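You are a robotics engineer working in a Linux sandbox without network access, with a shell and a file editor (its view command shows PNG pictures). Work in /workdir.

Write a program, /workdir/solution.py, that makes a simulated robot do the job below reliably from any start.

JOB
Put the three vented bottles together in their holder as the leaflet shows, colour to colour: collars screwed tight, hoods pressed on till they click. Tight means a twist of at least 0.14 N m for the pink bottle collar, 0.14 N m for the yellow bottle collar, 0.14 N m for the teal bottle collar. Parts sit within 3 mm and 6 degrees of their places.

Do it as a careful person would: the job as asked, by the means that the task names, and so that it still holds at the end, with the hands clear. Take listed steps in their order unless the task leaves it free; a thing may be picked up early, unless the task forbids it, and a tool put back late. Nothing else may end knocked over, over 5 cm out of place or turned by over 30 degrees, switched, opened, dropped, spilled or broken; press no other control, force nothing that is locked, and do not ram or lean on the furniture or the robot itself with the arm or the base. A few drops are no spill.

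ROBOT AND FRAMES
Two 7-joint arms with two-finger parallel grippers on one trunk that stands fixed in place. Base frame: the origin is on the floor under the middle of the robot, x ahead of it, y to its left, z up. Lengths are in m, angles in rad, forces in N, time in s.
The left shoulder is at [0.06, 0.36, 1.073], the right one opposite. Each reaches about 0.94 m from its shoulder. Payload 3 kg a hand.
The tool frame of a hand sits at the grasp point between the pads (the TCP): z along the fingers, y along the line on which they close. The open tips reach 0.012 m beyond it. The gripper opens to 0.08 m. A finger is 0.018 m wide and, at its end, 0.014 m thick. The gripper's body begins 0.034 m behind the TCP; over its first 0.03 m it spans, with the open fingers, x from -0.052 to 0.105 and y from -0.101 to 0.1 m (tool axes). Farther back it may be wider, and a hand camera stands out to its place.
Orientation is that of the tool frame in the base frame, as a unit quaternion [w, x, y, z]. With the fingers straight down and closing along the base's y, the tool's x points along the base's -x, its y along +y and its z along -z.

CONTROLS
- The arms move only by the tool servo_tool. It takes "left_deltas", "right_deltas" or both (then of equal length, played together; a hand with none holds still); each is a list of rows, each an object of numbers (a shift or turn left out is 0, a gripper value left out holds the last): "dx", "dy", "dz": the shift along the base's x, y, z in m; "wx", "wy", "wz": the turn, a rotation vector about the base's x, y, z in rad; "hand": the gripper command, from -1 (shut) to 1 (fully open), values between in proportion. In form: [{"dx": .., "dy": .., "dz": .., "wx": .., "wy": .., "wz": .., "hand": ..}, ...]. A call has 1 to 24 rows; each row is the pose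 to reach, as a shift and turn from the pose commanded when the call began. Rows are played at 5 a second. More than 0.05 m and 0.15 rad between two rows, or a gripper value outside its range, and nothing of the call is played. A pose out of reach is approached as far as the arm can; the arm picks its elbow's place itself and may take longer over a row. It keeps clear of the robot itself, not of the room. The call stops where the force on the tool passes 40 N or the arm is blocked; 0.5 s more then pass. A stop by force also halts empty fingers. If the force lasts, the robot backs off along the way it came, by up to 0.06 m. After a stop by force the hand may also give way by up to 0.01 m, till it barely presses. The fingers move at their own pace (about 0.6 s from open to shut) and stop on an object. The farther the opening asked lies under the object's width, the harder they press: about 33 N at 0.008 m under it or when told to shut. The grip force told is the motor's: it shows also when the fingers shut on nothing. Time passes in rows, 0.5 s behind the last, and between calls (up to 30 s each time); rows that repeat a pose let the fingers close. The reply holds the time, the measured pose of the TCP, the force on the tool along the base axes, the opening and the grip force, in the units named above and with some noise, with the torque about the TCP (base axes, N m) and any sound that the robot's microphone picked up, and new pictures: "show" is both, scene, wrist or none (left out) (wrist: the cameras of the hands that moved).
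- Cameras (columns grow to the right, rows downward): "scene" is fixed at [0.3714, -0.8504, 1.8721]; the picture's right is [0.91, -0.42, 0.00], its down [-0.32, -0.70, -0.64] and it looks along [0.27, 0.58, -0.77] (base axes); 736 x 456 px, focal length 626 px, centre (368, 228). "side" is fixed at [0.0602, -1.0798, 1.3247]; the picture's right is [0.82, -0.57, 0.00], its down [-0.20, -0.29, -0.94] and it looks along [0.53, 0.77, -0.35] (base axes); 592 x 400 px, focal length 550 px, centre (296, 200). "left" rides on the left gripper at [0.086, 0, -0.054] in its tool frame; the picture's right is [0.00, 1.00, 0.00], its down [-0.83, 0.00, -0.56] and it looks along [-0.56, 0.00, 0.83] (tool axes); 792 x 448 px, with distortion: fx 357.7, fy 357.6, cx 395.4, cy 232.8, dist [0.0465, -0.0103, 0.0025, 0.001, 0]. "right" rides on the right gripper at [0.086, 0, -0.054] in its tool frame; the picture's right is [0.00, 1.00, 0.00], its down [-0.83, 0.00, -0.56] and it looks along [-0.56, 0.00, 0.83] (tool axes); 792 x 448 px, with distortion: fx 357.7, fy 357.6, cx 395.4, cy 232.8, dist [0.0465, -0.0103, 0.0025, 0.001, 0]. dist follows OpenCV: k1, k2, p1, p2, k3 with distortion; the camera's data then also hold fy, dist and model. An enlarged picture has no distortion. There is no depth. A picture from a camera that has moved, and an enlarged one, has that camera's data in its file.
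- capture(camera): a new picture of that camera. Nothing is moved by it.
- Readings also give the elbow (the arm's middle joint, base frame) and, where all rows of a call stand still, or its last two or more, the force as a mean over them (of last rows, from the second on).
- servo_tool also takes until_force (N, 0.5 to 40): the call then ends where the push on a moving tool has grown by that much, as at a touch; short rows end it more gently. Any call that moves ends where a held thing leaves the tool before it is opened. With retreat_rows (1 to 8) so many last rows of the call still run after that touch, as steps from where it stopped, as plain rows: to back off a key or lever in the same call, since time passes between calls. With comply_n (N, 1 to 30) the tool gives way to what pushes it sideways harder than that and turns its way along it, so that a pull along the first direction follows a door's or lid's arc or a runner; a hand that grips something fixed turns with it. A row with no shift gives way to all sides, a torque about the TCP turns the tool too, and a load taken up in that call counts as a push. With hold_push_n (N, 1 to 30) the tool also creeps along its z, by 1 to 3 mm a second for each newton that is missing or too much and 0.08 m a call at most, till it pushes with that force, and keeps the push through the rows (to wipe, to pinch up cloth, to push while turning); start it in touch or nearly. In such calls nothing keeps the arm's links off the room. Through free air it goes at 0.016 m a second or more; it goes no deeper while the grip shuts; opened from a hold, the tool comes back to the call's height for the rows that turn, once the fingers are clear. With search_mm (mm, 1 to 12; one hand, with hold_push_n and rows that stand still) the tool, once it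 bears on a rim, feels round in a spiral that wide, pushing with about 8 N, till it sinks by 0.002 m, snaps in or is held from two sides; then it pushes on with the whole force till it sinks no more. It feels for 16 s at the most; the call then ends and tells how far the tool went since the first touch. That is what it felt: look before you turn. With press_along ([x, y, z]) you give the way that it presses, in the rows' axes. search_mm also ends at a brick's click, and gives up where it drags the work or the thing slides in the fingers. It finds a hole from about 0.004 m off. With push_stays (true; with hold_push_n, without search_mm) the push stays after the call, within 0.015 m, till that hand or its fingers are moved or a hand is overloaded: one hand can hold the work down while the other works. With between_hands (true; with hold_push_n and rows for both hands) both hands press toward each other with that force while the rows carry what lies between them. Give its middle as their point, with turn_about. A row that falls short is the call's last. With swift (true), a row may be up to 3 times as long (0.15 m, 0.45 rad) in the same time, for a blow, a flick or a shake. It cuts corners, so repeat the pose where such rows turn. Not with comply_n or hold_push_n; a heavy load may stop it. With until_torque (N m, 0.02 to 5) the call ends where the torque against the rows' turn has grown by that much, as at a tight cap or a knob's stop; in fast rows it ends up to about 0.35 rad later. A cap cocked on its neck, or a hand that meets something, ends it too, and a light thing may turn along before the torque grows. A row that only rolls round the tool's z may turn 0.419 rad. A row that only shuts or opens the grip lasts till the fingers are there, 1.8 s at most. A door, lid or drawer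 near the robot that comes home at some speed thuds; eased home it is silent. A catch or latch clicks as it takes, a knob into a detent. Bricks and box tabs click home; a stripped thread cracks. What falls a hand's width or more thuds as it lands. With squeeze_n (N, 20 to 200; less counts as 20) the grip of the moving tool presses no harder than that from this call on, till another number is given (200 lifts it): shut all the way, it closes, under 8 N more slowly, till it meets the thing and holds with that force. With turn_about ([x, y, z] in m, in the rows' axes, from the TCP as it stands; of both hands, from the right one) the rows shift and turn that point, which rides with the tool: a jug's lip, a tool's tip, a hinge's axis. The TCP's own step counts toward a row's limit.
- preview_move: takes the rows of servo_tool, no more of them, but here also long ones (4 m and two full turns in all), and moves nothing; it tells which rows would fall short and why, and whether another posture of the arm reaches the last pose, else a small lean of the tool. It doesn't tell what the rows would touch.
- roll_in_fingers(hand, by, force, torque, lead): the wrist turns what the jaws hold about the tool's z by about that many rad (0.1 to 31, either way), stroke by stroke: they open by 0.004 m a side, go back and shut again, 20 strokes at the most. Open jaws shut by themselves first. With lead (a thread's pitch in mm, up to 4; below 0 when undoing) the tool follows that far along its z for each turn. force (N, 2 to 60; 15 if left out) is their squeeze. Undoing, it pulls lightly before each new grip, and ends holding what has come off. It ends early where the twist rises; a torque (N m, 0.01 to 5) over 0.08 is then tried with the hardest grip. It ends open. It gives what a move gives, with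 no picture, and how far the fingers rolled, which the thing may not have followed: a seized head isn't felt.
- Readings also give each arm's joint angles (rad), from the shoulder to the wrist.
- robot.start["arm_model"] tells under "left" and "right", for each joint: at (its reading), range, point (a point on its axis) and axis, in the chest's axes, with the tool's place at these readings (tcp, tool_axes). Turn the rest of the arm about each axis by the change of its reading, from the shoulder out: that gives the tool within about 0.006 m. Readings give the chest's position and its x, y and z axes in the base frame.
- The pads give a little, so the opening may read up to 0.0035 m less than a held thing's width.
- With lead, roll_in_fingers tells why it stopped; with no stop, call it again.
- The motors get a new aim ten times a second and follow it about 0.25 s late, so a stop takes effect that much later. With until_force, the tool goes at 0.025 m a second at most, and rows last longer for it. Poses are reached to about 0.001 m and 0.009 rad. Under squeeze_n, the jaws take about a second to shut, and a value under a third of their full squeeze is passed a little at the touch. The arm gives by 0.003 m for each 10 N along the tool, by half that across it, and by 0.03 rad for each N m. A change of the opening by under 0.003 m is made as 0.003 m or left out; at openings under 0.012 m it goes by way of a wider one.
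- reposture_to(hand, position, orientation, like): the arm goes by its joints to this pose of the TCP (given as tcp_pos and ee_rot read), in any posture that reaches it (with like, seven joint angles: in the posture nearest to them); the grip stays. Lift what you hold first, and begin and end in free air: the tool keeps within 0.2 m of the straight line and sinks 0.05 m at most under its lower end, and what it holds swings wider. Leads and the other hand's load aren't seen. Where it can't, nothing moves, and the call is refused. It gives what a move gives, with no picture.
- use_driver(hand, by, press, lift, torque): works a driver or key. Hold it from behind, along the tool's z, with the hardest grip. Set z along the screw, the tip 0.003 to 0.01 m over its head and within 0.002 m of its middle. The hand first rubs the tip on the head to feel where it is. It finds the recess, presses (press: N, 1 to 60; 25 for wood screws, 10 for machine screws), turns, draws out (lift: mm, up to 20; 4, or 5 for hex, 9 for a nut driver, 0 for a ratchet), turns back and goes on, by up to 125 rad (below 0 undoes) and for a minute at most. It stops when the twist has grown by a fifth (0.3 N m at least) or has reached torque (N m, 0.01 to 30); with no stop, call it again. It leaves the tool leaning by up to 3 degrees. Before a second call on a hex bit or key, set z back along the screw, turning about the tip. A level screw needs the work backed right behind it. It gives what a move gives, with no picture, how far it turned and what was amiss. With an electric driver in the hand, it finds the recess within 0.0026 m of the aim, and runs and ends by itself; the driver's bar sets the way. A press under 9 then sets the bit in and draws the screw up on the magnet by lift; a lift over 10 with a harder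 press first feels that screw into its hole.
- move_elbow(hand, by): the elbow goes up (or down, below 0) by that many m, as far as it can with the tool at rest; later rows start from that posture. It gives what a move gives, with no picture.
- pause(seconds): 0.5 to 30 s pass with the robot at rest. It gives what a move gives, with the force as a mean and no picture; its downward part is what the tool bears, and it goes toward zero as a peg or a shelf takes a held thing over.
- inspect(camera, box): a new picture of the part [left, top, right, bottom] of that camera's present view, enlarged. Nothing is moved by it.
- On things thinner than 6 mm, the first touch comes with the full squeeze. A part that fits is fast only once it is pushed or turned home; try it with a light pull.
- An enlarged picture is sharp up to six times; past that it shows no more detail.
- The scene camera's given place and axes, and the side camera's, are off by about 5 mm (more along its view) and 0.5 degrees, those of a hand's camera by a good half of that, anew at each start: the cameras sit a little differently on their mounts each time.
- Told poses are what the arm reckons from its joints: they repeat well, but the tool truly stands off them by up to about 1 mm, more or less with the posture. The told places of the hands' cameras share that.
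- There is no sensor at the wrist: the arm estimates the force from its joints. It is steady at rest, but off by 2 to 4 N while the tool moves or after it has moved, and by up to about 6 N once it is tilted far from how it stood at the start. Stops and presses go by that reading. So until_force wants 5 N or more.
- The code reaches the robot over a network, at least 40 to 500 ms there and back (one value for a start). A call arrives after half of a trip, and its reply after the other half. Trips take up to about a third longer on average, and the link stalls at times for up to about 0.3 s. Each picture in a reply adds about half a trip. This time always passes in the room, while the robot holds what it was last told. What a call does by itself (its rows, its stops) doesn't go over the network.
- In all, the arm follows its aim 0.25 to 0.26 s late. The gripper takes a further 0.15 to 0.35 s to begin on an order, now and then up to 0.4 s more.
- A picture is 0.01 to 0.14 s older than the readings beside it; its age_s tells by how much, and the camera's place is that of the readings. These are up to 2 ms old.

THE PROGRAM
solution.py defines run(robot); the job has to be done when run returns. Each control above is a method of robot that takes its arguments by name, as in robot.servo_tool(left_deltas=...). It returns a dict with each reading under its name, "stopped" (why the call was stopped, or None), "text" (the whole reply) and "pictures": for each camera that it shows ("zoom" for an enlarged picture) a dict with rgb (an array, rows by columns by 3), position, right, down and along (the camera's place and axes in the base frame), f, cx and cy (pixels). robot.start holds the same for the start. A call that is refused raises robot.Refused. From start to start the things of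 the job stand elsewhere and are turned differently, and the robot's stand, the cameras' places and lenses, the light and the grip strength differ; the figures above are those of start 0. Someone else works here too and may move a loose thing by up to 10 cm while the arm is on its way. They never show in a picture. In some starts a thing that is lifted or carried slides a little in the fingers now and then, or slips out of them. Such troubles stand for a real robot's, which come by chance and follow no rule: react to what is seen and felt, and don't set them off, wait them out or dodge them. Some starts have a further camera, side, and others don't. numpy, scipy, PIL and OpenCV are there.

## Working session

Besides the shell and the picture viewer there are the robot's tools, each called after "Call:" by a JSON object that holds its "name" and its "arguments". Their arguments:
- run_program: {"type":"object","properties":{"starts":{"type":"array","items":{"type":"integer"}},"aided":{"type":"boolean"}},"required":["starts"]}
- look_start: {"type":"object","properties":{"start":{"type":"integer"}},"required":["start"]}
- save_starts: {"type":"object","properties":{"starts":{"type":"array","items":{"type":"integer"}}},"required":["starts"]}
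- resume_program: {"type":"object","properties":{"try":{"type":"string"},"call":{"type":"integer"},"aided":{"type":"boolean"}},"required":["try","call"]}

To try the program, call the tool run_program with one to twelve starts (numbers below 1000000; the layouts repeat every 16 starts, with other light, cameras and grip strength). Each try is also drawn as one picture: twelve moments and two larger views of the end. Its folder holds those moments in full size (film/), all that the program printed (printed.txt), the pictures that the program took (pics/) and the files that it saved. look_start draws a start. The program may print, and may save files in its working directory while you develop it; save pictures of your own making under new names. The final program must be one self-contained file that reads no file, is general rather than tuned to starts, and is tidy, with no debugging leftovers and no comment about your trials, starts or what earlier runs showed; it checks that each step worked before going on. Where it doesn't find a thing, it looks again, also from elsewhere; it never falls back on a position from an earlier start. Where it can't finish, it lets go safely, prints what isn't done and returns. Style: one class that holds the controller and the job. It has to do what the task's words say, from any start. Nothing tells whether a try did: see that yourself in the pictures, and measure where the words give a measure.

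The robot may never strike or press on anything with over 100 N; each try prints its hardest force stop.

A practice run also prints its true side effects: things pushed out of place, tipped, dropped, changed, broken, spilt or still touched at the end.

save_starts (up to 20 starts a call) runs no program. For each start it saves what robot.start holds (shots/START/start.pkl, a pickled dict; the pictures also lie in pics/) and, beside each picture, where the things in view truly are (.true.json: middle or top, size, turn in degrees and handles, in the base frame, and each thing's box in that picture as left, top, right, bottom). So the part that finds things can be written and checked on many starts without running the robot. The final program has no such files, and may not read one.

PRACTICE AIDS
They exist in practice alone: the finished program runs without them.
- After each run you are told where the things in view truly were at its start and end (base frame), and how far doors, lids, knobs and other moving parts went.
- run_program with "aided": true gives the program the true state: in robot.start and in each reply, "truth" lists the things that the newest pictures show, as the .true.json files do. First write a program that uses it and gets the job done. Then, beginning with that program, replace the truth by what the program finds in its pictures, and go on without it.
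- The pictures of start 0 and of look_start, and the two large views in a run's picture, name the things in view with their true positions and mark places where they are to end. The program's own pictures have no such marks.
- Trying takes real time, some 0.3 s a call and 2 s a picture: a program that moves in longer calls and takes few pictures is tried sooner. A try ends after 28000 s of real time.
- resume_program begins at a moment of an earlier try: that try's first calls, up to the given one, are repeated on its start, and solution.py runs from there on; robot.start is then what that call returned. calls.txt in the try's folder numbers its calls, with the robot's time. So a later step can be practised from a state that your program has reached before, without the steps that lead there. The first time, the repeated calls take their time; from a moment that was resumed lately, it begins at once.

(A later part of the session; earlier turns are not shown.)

View /tmp/m0.png

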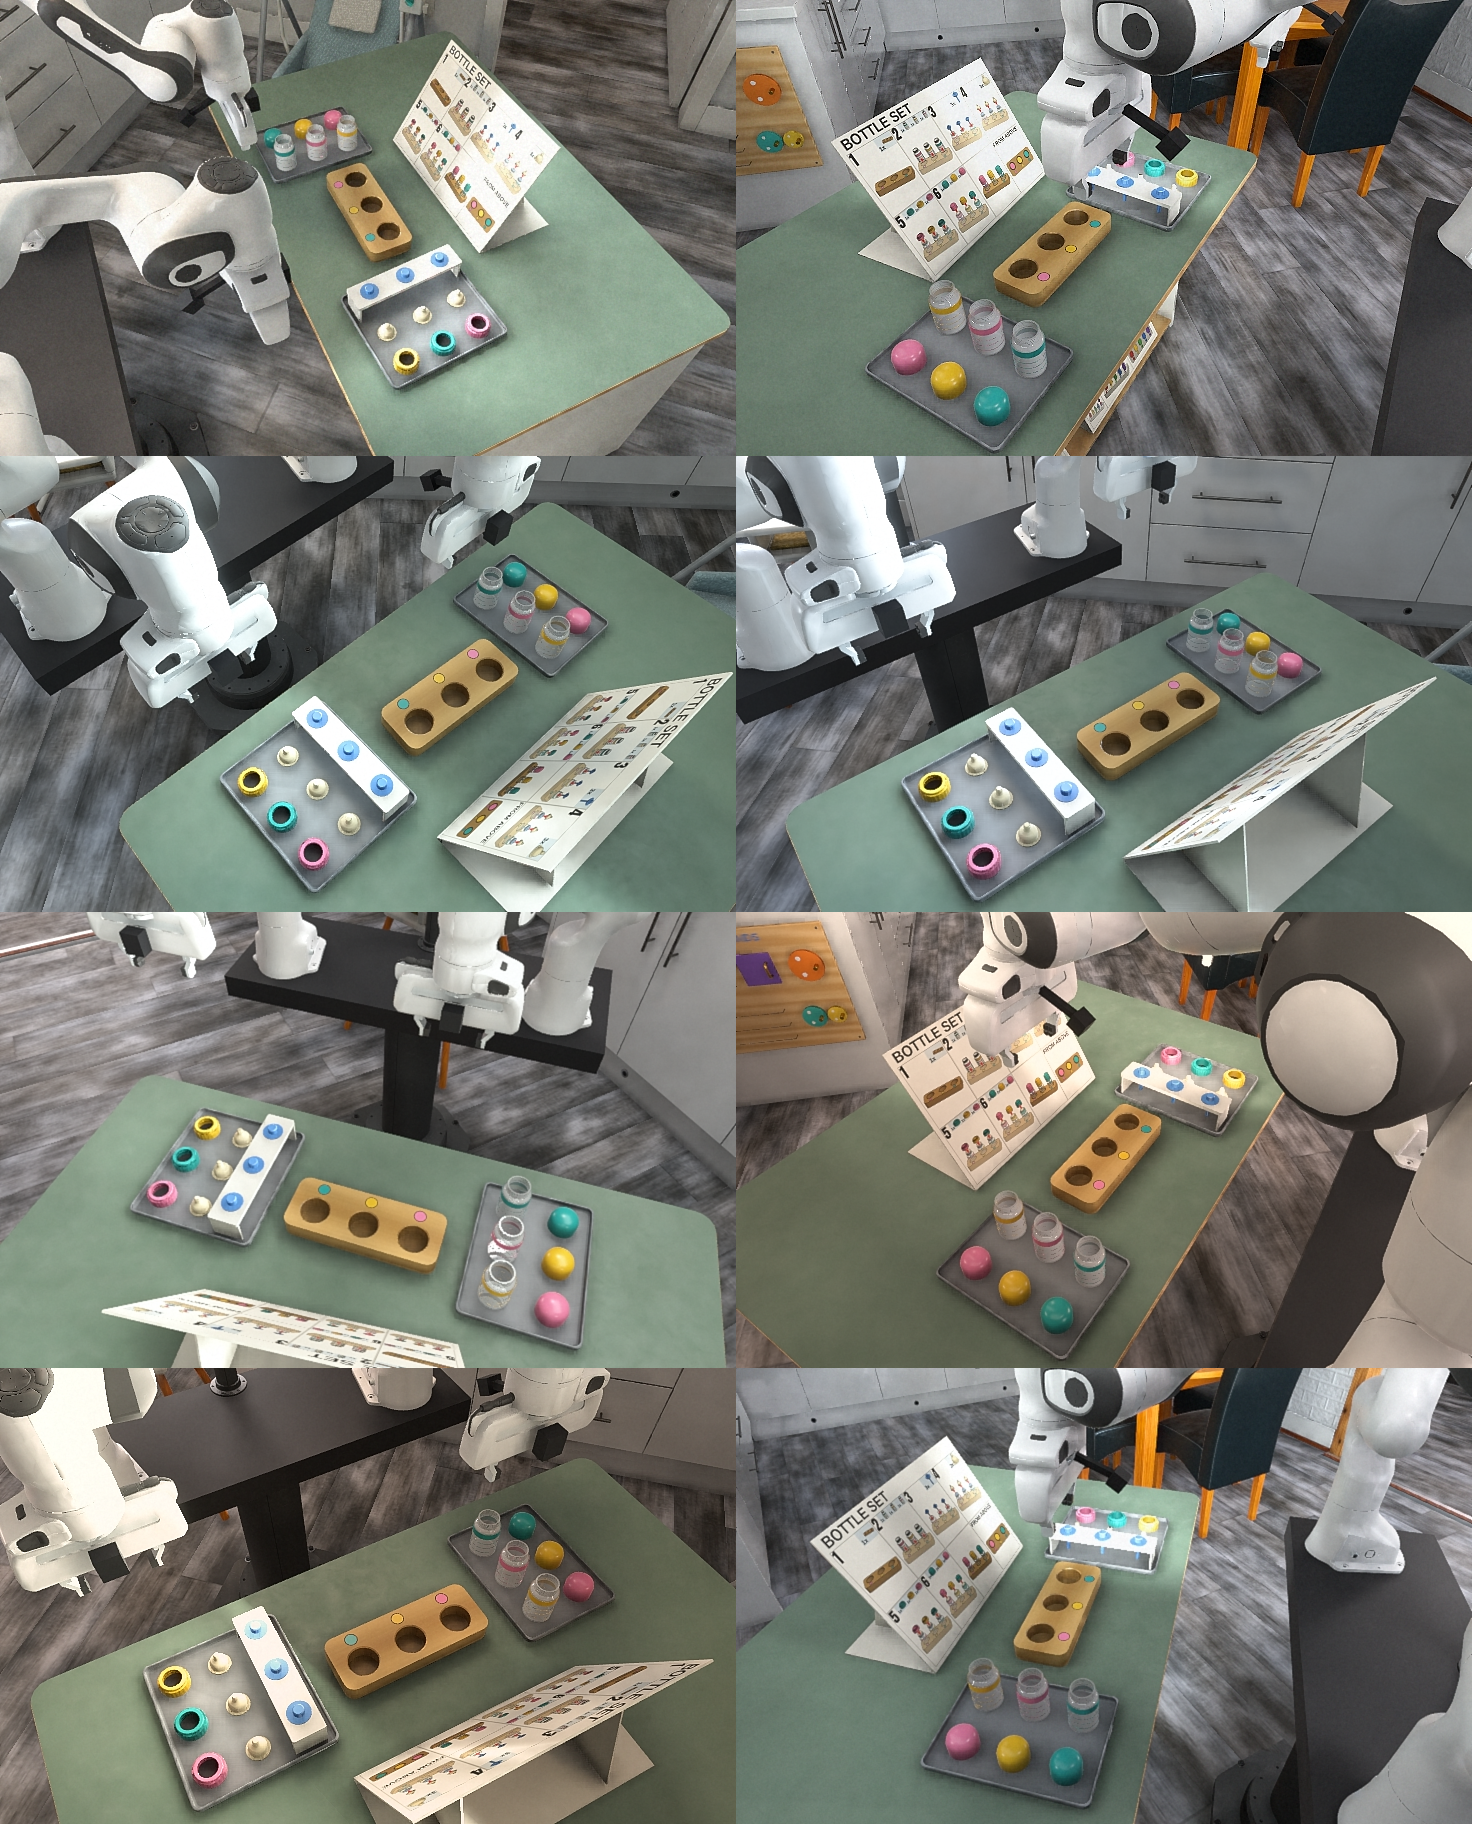

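View /tmp/m1.png

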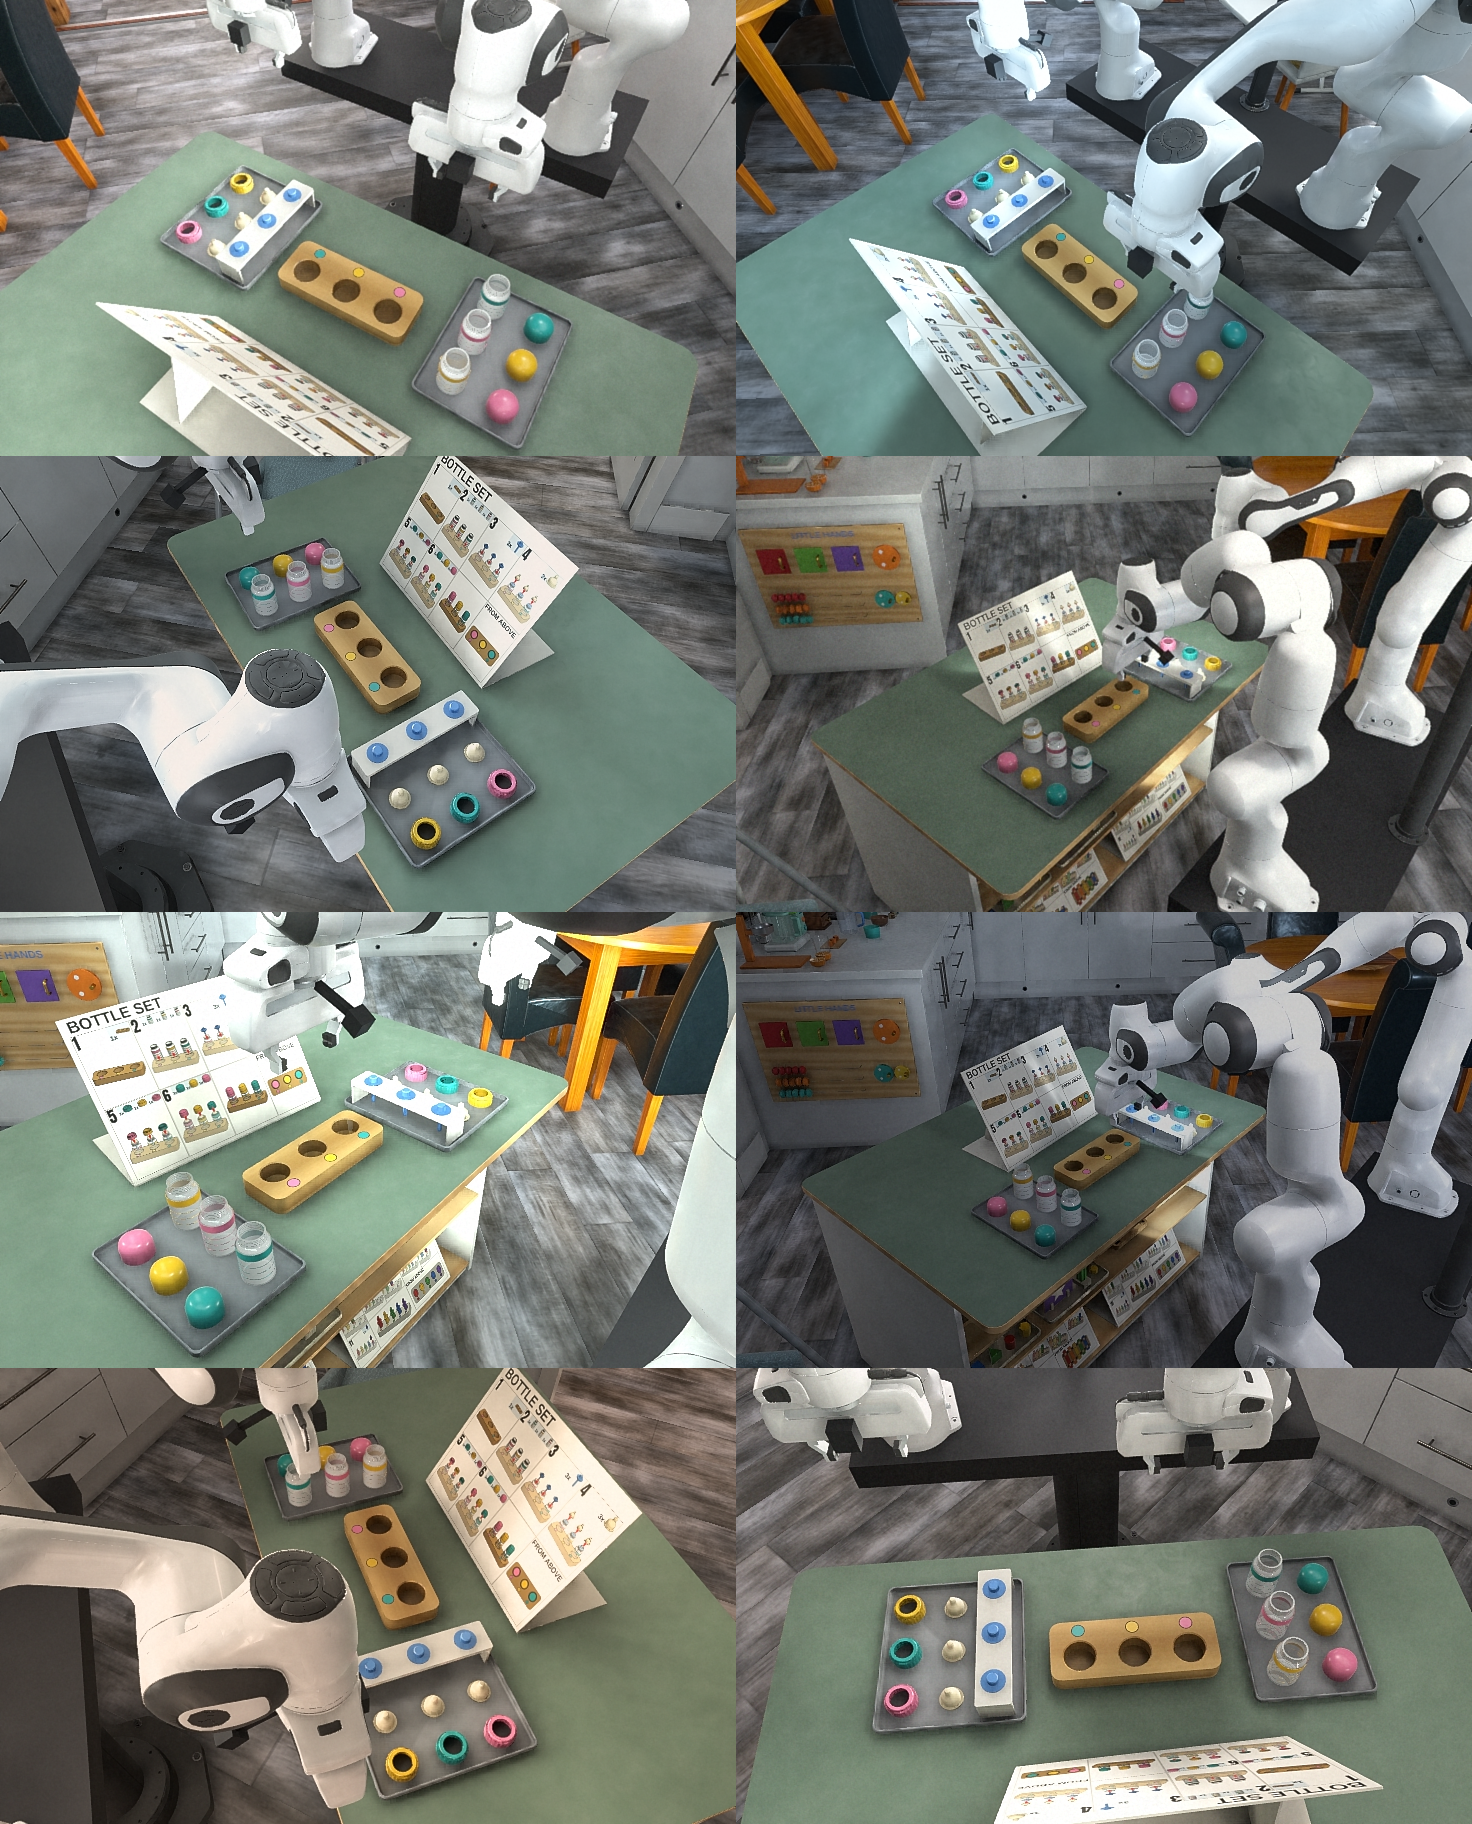

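```bash
cd /workdir; cat > solution.py <<'E'
import numpy as np, json
def run(robot):
    print(robot.start.keys())
    print(robot.start['truth'])
    for cam,box in [('scene',[85,50,205,170]),('scene',[185,50,315,170]),('scene',[130,150,250,280]),('scene',[200,110,320,230]),
       ('scene',[150,270,340,430]),('scene',[330,140,480,230]),('scene',[240,190,390,310])]:
        r=robot.inspect(camera=cam,box=box)
        print({k:(v if k!='rgb' else v.shape) for k,v in r['pictures']['zoom'].items()}, r['text'])
    side=robot.start['pictures']['side']
    def proj(c,p):
        d=np.array(p)-c['position']; return c['cx']+c['f']*d@c['right']/(d@c['along']), c['cy']+c['f']*d@c['down']/(d@c['along'])
    for p in [(0.7,-0.2,0.77),(0.8,-0.2,0.77),(0.75,0.35,0.78)]:
        u,v=proj(side,p)
        r=robot.inspect(camera='side',box=[u-49,v-33,u+49,v+33])
        print({k:(v if k!='rgb' else v.shape) for k,v in r['pictures']['zoom'].items()})
    print(r.keys())
E
```

```text
(no output)
```

Call:
{"name": "run_program", "arguments": {"starts": [1], "aided": true}}

```text
start 1: the program ran to its end; ended at 2 s after 10 calls; force stops 0; side effects: none; picture: runs/002_start1/film.png
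truly, at the start (base frame, m): bamboo bottle holder middle [0.782, 0.113, 0.758], turned -90.0 degrees; pink vented bottle middle [0.752, 0.353, 0.787], turned -90.0 degrees; blue vent tube middle [0.667, -0.112, 0.78], turned -90.0 degrees; latex teat middle [0.667, -0.187, 0.761], turned -90.0 degrees; yellow vented bottle middle [0.837, 0.353, 0.787], turned -90.0 degrees; blue vent tube middle [0.752, -0.112, 0.78], turned -90.0 degrees; latex teat middle [0.752, -0.187, 0.761], turned -90.0 degrees; teal vented bottle middle [0.667, 0.353, 0.787], turned -90.0 degrees; blue vent tube middle [0.837, -0.112, 0.78], turned -90.0 degrees; latex teat middle [0.837, -0.187, 0.761], turned -90.0 degrees; pink bottle collar middle [0.837, -0.265, 0.755], turned -135.0 degrees; pink bottle hood middle [0.837, 0.446, 0.762], turned -135.0 degrees; yellow bottle collar middle [0.667, -0.265, 0.755], turned -135.0 degrees; yellow bottle hood middle [0.752, 0.446, 0.762], turned -135.0 degrees; teal bottle collar middle [0.752, -0.265, 0.755], turned -135.0 degrees; teal bottle hood middle [0.667, 0.446, 0.762], turned -135.0 degrees
truly, at the end (base frame, m): bamboo bottle holder middle [0.782, 0.113, 0.758], turned -90.0 degrees; pink vented bottle middle [0.752, 0.353, 0.787], turned -90.0 degrees; blue vent tube middle [0.667, -0.112, 0.78], turned -90.0 degrees; latex teat middle [0.667, -0.187, 0.761], turned -90.0 degrees; yellow vented bottle middle [0.837, 0.353, 0.787], turned -90.0 degrees; blue vent tube middle [0.752, -0.112, 0.78], turned -90.0 degrees; latex teat middle [0.752, -0.187, 0.761], turned -90.0 degrees; teal vented bottle middle [0.667, 0.353, 0.787], turned -90.0 degrees; blue vent tube middle [0.837, -0.112, 0.78], turned -90.0 degrees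; latex teat middle [0.837, -0.187, 0.761], turned -90.0 degrees; pink bottle collar middle [0.837, -0.265, 0.755], turned -135.0 degrees; pink bottle hood middle [0.837, 0.446, 0.762], turned -135.0 degrees; yellow bottle collar middle [0.667, -0.265, 0.755], turned -135.0 degrees; yellow bottle hood middle [0.752, 0.446, 0.762], turned -135.0 degrees; teal bottle collar middle [0.752, -0.265, 0.755], turned -135.0 degrees; teal bottle hood middle [0.667, 0.446, 0.762], turned -135.0 degrees
16.4, 'cy': 676.4, 'age_s': 0.11, 'rgb': (456, 736, 3)} 3.80 times; it has an f, cx and cy of its own
{'position': array([0.3052, 0.734 , 1.4279]), 'right': array([-0.8609, -0.5087,  0.    ]), 'down': array([-0.3193,  0.5405, -0.7784]), 'along': array([ 0.396 , -0.6702, -0.6278]), 'f': 1823.2, 'cx': 992.4, 'cy': 273.6, 'age_s': 0.09, 'rgb': (456, 736, 3)} 3.51 times; it has an f, cx and cy of its own
{'position': array([0.3052, 0.734 , 1.4279]), 'right': array([-0.8609, -0.5087,  0.    ]), 'down': array([-0.3193,  0.5405, -0.7784]), 'along': array([ 0.396 , -0.6702, -0.6278]), 'f': 1975.2, 'cx': 778.4, 'cy': 448.4, 'age_s': 0.07, 'rgb': (456, 736, 3)} 3.80 times; it has an f, cx and cy of its own
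{'position': array([0.3052, 0.734 , 1.4279]), 'right': array([-0.8609, -0.5087,  0.    ]), 'down': array([-0.3193,  0.5405, -0.7784]), 'along': array([ 0.396 , -0.6702, -0.6278]), 'f': 1481.4, 'cx': 718.5, 'cy': -119.7, 'age_s': 0.116, 'rgb': (456, 736, 3)} 2.85 times; it has an f, cx and cy of its own
{'position': array([0.3052, 0.734 , 1.4279]), 'right': array([-0.8609, -0.5087,  0.    ]), 'down': array([-0.3193,  0.5405, -0.7784]), 'along': array([ 0.396 , -0.6702, -0.6278]), 'f': 2550.4, 'cx': 186.5, 'cy': 439.0, 'age_s': 0.096, 'rgb': (456, 736, 3)} 4.91 times; it has an f, cx and cy of its own
{'position': array([0.3052, 0.734 , 1.4279]), 'right': array([-0.8609, -0.5087,  0.    ]), 'down': array([-0.3193,  0.5405, -0.7784]), 'along': array([ 0.396 , -0.6702, -0.6278]), 'f': 1975.2, 'cx': 569.4, 'cy': 144.4, 'age_s': 0.086, 'rgb': (456, 736, 3)} 3.80 times; it has an f, cx and cy of its own
{'position': array([ 0.1656, -0.7333,  1.0965]), 'right': array([ 0.7772, -0.6292,  0.    ]), 'down': array([-0.1469, -0.1814, -0.9724]), 'along': array([ 0.6118,  0.7558, -0.2334]), 'f': 3319.4, 'cx': -32.6, 'cy': -386.0, 'age_s': 0.109, 'rgb': (400, 592, 3)}
{'position': array([ 0.1656, -0.7333,  1.0965]), 'right': array([ 0.7772, -0.6292,  0.    ]), 'down': array([-0.1469, -0.1814, -0.9724]), 'along': array([ 0.6118,  0.7558, -0.2334]), 'f': 3319.4, 'cx': -306.9, 'cy': -288.1, 'age_s': 0.079, 'rgb': (400, 592, 3)}
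{'position': array([ 0.1656, -0.7333,  1.0965]), 'right': array([ 0.7772, -0.6292,  0.    ]), 'down': array([-0.1469, -0.1814, -0.9724]), 'along': array([ 0.6118,  0.7558, -0.2334]), 'f': 3319.4, 'cx': 900.1, 'cy': 132.3, 'age_s': 0.069, 'rgb': (400, 592, 3)}
dict_keys(['stopped', 'text', '6.04 times; it has an f, cx and cy of its own', 'truth', 'pictures'])
```

```bash
cd /workdir; ls -R runs/002_start1; python3 -c "
import cv2,numpy as np,glob
fs=sorted(glob.glob('runs/002_start1/pics/*zoom*.png'));print(fs)
ims=[cv2.resize(cv2.imread(f),(736,456)) for f in fs]
cv2.imwrite('/tmp/m0.png',np.vstack([np.hstack(ims[r*2:r*2+2]) for r in range(2)]))
cv2.imwrite('/tmp/m1.png',np.vstack([np.hstack(ims[r*2:r*2+2]) for r in range(2,5)]))
"
```

```text
runs/002_start1:
calls.txt
film
film.png
pics
printed.txt
solution.py

runs/002_start1/film:
00_0s.png
01_0s.png
02_0s.png
03_0s.png
04_0s.png
05_0s.png
06_2s.png
07_2s.png
08_2s.png
09_2s.png
10_2s.png
11_2s.png

runs/002_start1/pics:
000_left.json
000_left.png
000_right.json
000_right.png
000_scene.json
000_scene.png
000_side.json
000_side.png
001_zoom.json
001_zoom.png
002_zoom.json
002_zoom.png
003_zoom.json
003_zoom.png
004_zoom.json
004_zoom.png
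005_zoom.json
005_zoom.png
006_zoom.json
006_zoom.png
007_zoom.json
007_zoom.png
008_zoom.json
008_zoom.png
009_zoom.json
009_zoom.png
010_zoom.json
010_zoom.png
['runs/002_start1/pics/001_zoom.png', 'runs/002_start1/pics/002_zoom.png', 'runs/002_start1/pics/003_zoom.png', 'runs/002_start1/pics/004_zoom.png', 'runs/002_start1/pics/005_zoom.png', 'runs/002_start1/pics/006_zoom.png', 'runs/002_start1/pics/007_zoom.png', 'runs/002_start1/pics/008_zoom.png', 'runs/002_start1/pics/009_zoom.png', 'runs/002_start1/pics/010_zoom.png']
```

View /tmp/m0.png

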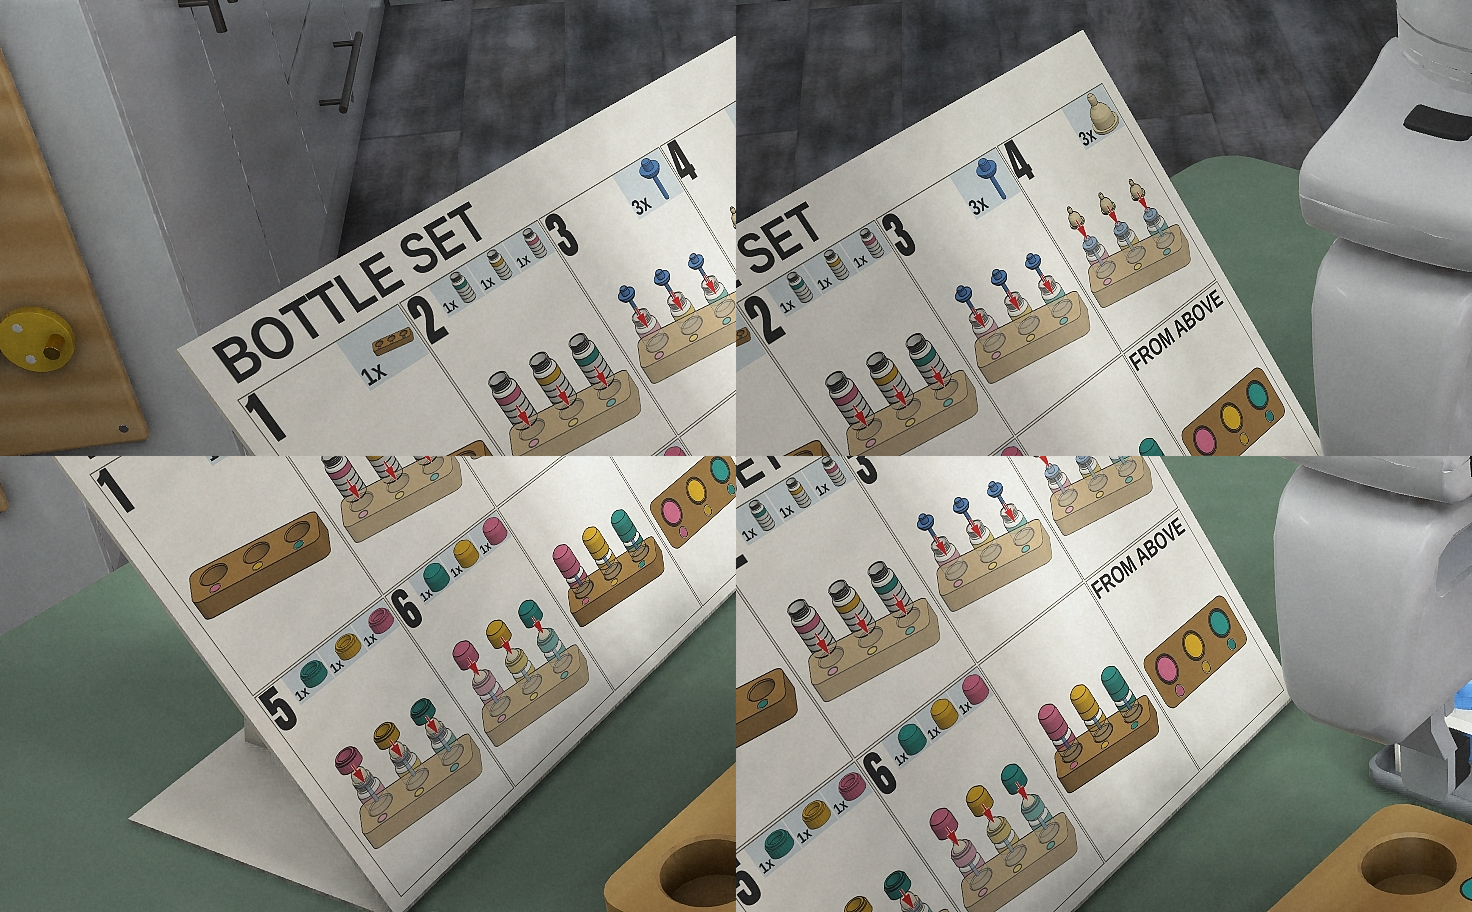

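View /tmp/m1.png

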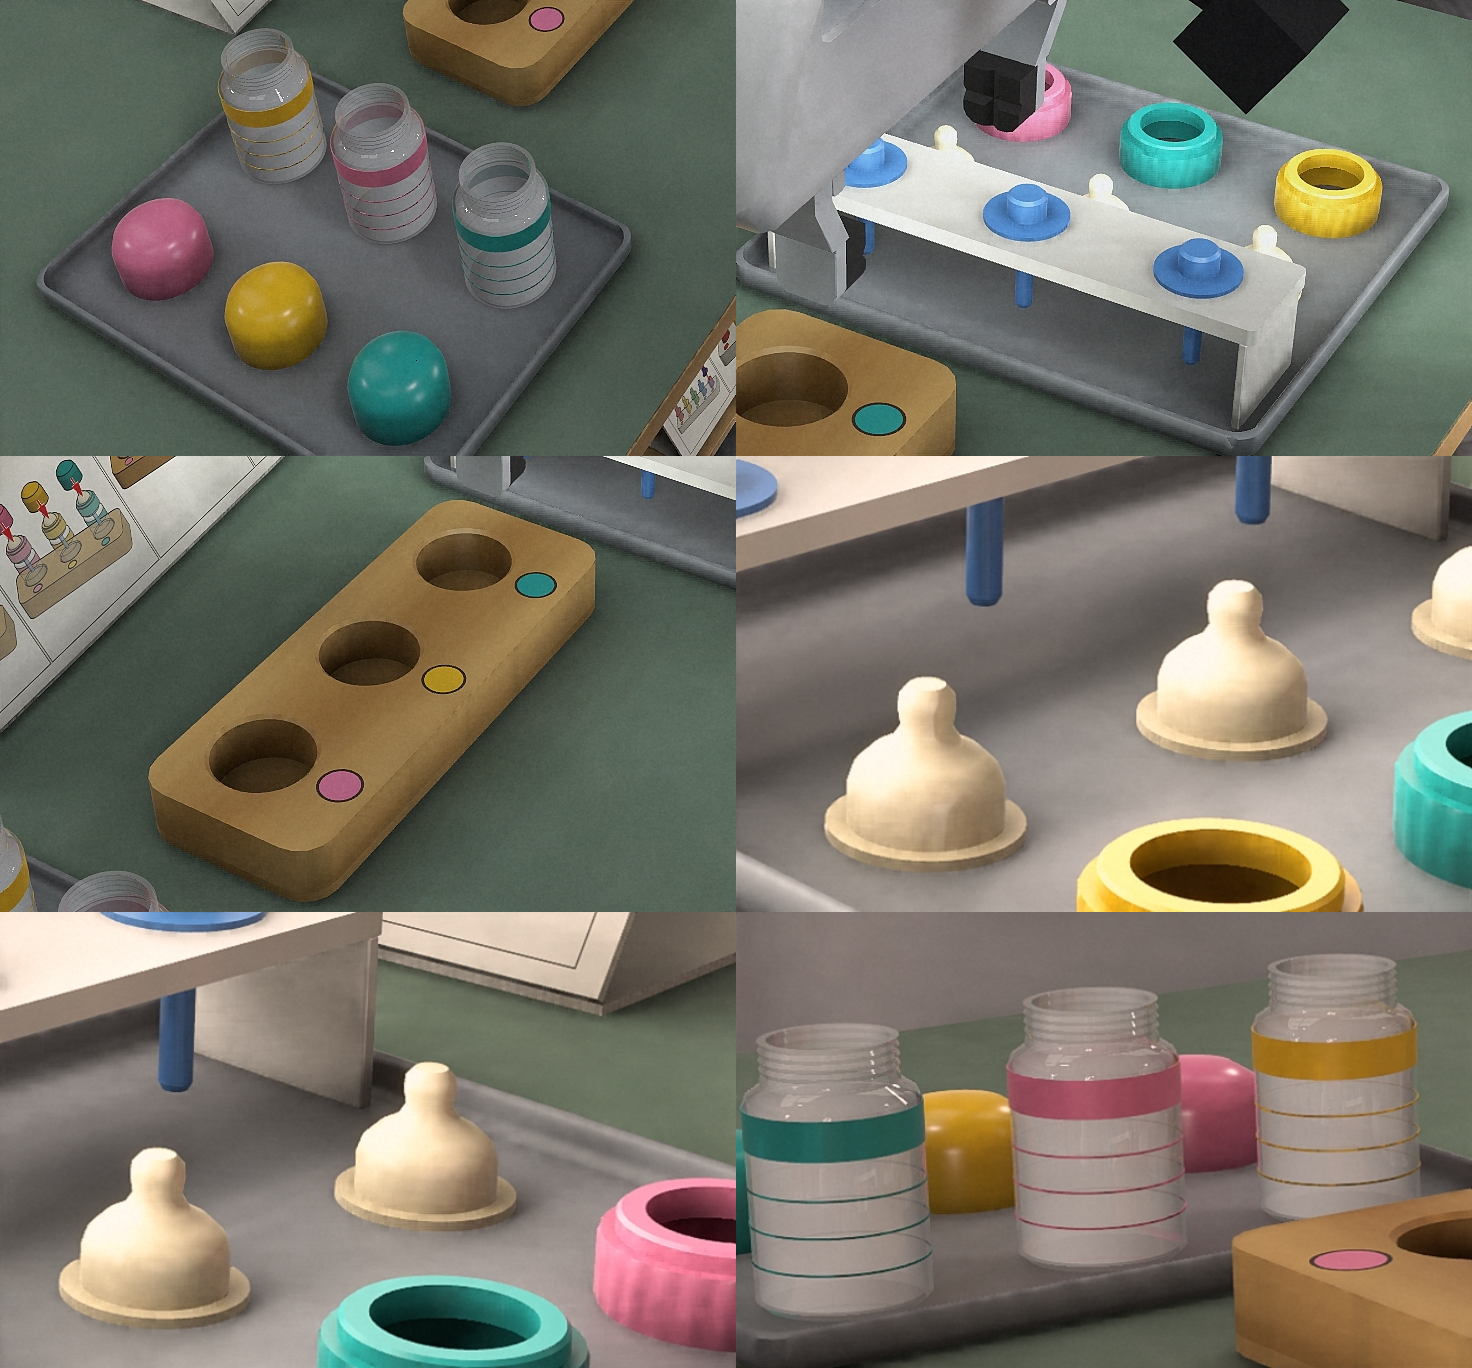

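```bash
cd /workdir; mkdir -p dev; cat > dev/util.py <<'E'
import json,cv2,numpy as np
def load(p):
    c=json.load(open(p+'.json'))
    for k in ('position','right','down','along','dist'):
        if k in c: c[k]=np.array(c[k],float)
    c['rgb']=cv2.imread(p+'.png')[...,::-1].copy()
    return c
def proj(c,P):
    d=np.asarray(P,float)-c['position']; z=d@c['along']; x=d@c['right']/z; y=d@c['down']/z
    if 'dist' in c:
        k1,k2,p1,p2,k3=c['dist']; r=x*x+y*y; g=1+r*(k1+r*(k2+r*k3))
        x,y=x*g+2*p1*x*y+p2*(r+2*x*x), y*g+p1*(r+2*y*y)+2*p2*x*y
    return np.stack([c['cx']+c['f']*x,c['cy']+c.get('fy',c['f'])*y],-1)
def plane(c,o,a,b,w,h,res):
    u,v=np.meshgrid((np.arange(w)-w/2)*res,(np.arange(h)-h/2)*res)
    uv=proj(c,np.array(o)+u[...,None]*np.array(a)+v[...,None]*np.array(b)).astype(np.float32)
    return cv2.remap(c['rgb'],uv[...,0]-.5,uv[...,1]-.5,cv2.INTER_CUBIC)[...,::-1].copy()
def grid(im,step,every=2):
    h,w=im.shape[:2]; o=im.copy()
    for k in range(-40,41):
        col=(0,0,255) if k==0 else ((255,0,0) if k%every==0 else (90,90,90))
        cv2.line(o,(w//2+k*step,0),(w//2+k*step,h),col,1); cv2.line(o,(0,h//2+k*step),(w,h//2+k*step),col,1)
    return cv2.addWeighted(im,.7,o,.3,0)
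def sheet(ims,cols,path,size=None):
    if size: ims=[cv2.resize(i,size,interpolation=cv2.INTER_AREA) for i in ims]
    ims=list(ims)
    while len(ims)%cols: ims.append(np.zeros_like(ims[0]))
    cv2.imwrite(path,np.vstack([np.hstack(ims[i:i+cols]) for i in range(0,len(ims),cols)]))
E
cat > dev/base.py <<'E'
import numpy as np, json
from scipy.spatial.transform import Rotation as Rot
DOWN=np.diag([-1.,1,-1])
def ori(yaw=0,tilt=0):
    return Rot.from_euler('z',yaw).as_matrix()@Rot.from_euler('y',-tilt).as_matrix()@DOWN
class B:
    def __init__(s,robot):
        s.r=robot; s.st=dict(robot.start); s.truth=robot.start.get('truth')
    def up(s,r):
        s.st.update(r); s.last=r
        if r.get('truth'): s.truth=r['truth']
        return r
    def pos(s,h): return np.array(s.st[h+'_tcp_pos'])
    def rot(s,h):
        q=s.st[h+'_ee_rot']; return Rot.from_quat([q[1],q[2],q[3],q[0]]).as_matrix()
    def rows(s,h,rows,**k):
        return s.up(s.r.servo_tool(**{h+'_deltas':rows},**k))
    def move(s,h,p,R=None,hand=None,step=0.04,**k):
        d=np.array(p)-s.pos(h); w=np.zeros(3) if R is None else Rot.from_matrix(R@s.rot(h).T).as_rotvec()
        return s.rel(h,d,w,hand,step,**k)
    def rel(s,h,d,w=(0,0,0),hand=None,step=0.04,astep=0.14,**k):
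        d=np.array(d,float);w=np.array(w,float)
        n=int(min(24,max(1,np.ceil(np.linalg.norm(d)/step),np.ceil(np.linalg.norm(w)/astep))))
        rows=[dict(zip(('dx','dy','dz','wx','wy','wz'),map(float,np.r_[d,w]*(i+1)/n))) for i in range(n)]
        if hand is not None:
            for r in rows: r['hand']=hand/0.04-1
        return s.rows(h,rows,**k)
    def grip(s,h,w,**k): return s.rows(h,[{'hand':w/0.04-1}],**k)
    def say(s,tag,h):
        r=s.last
        print(tag,'t',r.get('clock'),s.st[h+'_tcp_pos'],'F',s.st[h+'_wrist_force'],'T',s.st[h+'_ft_torque'],'o',s.st[h+'_opening'],s.st[h+'_grasp_force'],r['stopped'],
          [l for l in r['text'].split('\n') if not l.startswith(('left_','right_','chest','clock'))])
    def find(s,name): return [t for t in s.truth if name in t['name']]
    def tell(s,*names):
        for n in names:
            for t in s.find(n): print('   ',{k:v for k,v in t.items() if k not in('box','size')})
E
cat > /tmp/a.py <<'E'
import sys; sys.path.insert(0,'dev')
from util import *
R='runs/002_start1/pics/'
c=load(R+'007_zoom')
a=grid(plane(c,[0.782,0.113,0.776],[0,-1,0],[-1,0,0],1500,600,0.0002),50,5)
def side(f,p,res=0.0001):
    c=load(R+f); d=np.array(p)-c['position']; d[2]=0; d/=np.linalg.norm(d)
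    return grid(plane(c,p,[d[1],-d[0],0],[0,0,-1],500,600,res),int(round(0.005/res)))
b=np.hstack([side('008_zoom',[0.667,-0.187,0.764],0.000125),side('010_zoom',[0.752,0.353,0.784],0.0002),side('006_zoom',[0.752,-0.112,0.80],0.000125)])
cv2.imwrite('/tmp/m0.png',np.vstack([a,b]))
# leaflet corners by triangulation
def ray(c,u,v):
    d=c['along']+c['right']*(u-c['cx'])/c['f']+c['down']*(v-c['cy'])/c['f']; return d/np.linalg.norm(d)
def tri(obs):
    A=np.zeros((3,3));b=np.zeros(3)
    for s,h,u,v in obs:
        c=load(f'shots/{s}/pics/000_scene'); d=ray(c,u,v); M=np.eye(3)-np.outer(d,d); A+=M; b+=M@(c['position']-np.r_[h,0])
    return np.linalg.solve(A,b).round(3)
h1=(0.782,0.113);h14=(0.747,0.007);h0=(0.782,0.043)
print('top left',tri([(1,h1,832-736,141),(0,h0,450,39)]),'top right',tri([(1,h1,981-736,58),(0,h0,558,153)]),'bot left',tri([(1,h1,936-736,280),(0,h0,393,140)]),'bot right',tri([(12,(0.711,0.042),321,1095-912),(0,h0,481,252)]))
E
python3 /tmp/a.py
```

```text
top left [0.3   0.199 1.007] top right [ 0.327 -0.212  0.997] bot left [0.15  0.187 0.753] bot right [ 0.197 -0.2    0.72 ]
```

View /tmp/m0.png

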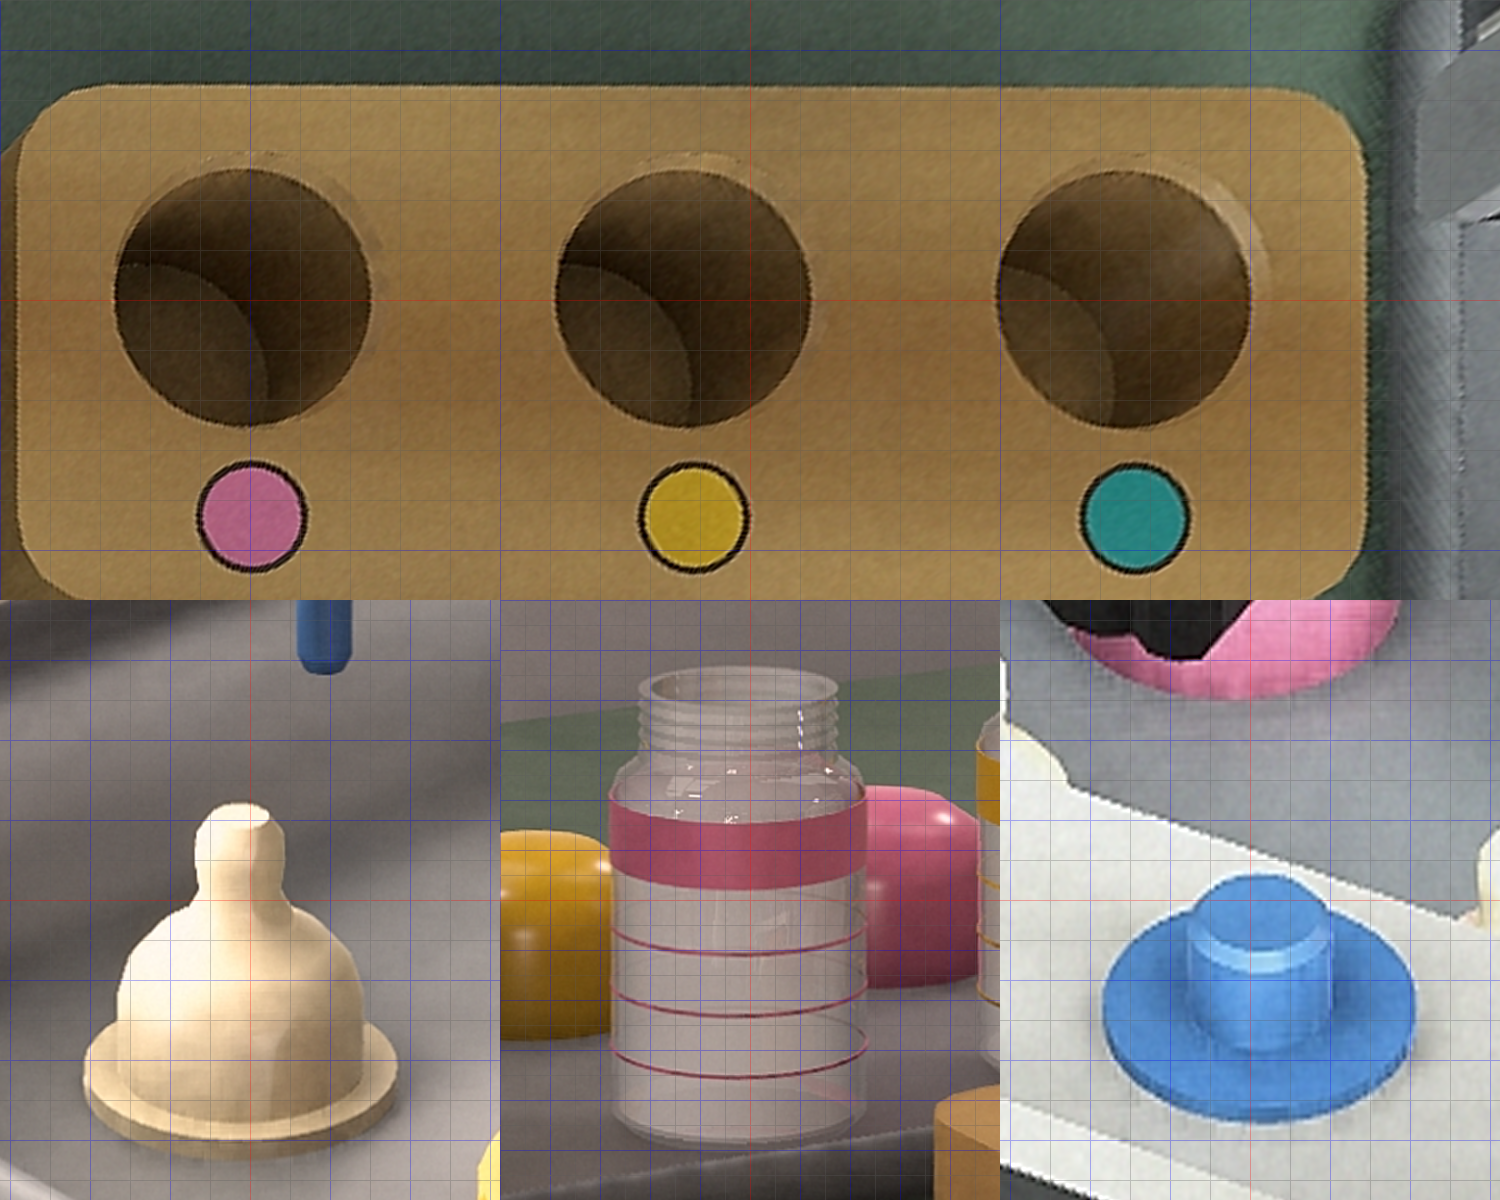

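```bash
cd /workdir; cat dev/base.py - > solution.py <<'E'
def run(robot):
    b=B(robot); H=np.array(b.find('holder')[0]['centre']); W=H[:2]+[0.01,0]
    P={n:np.array(b.find(n)[0]['centre'])[:2] for n in ('yellow vented','vent tube','teat','yellow bottle collar')}
    def pp(h,name,zg,op,zhi,zpl,sq):
        p=P[name]
        b.move(h,[*p,0.93],ori(),hand=op); b.say('hover',h)
        b.move(h,[*p,zg+0.05],ori(),show='wrist'); b.say('near',h)
        b.move(h,[*p,zg],ori(),step=0.015); b.say('down '+str(p),h)
        b.grip(h,0,squeeze_n=sq,show='wrist'); b.say('grip',h)
        b.move(h,[*p,zhi],ori(),step=0.03); b.say('lift',h)
        b.move(h,[*W,zhi],ori(),show='both'); b.say('over',h); b.tell(name)
        b.move(h,[*W,zpl+0.035],ori()); b.say('over',h)
        b.move(h,[*W,zpl-0.004],ori(),step=0.004,until_force=6,show='both'); b.say('in',h); b.tell(name,'holder')
    pp('left','yellow vented',0.808,0.075,0.92,0.808,30)
    b.rel('left',[0,0,0],[0,0,-0.4],until_torque=0.3,astep=0.05); b.say('turn',"left")
    b.grip('left',0.075); b.rel('left',[0,0,0.1],show='both'); b.tell('yellow vented','holder')
    b.move('left',[0.5,0.35,1.0],ori())
    pp('right','vent tube',0.812,0.045,0.91,0.848,20)
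    b.grip('right',0.045); b.rel('right',[0,0,0.07],show='both'); b.tell('vent tube')
    pp('right','teat',0.760,0.05,0.90,0.850,20)
    b.grip('right',0.05); b.rel('right',[0,0,0.07],show='both'); b.tell('teat')
    pp('right','yellow bottle collar',0.758,0.07,0.91,0.832,30)
    b.up(robot.pause(seconds=0.5)); b.say('p','right')
E
```

```text
(no output)
```

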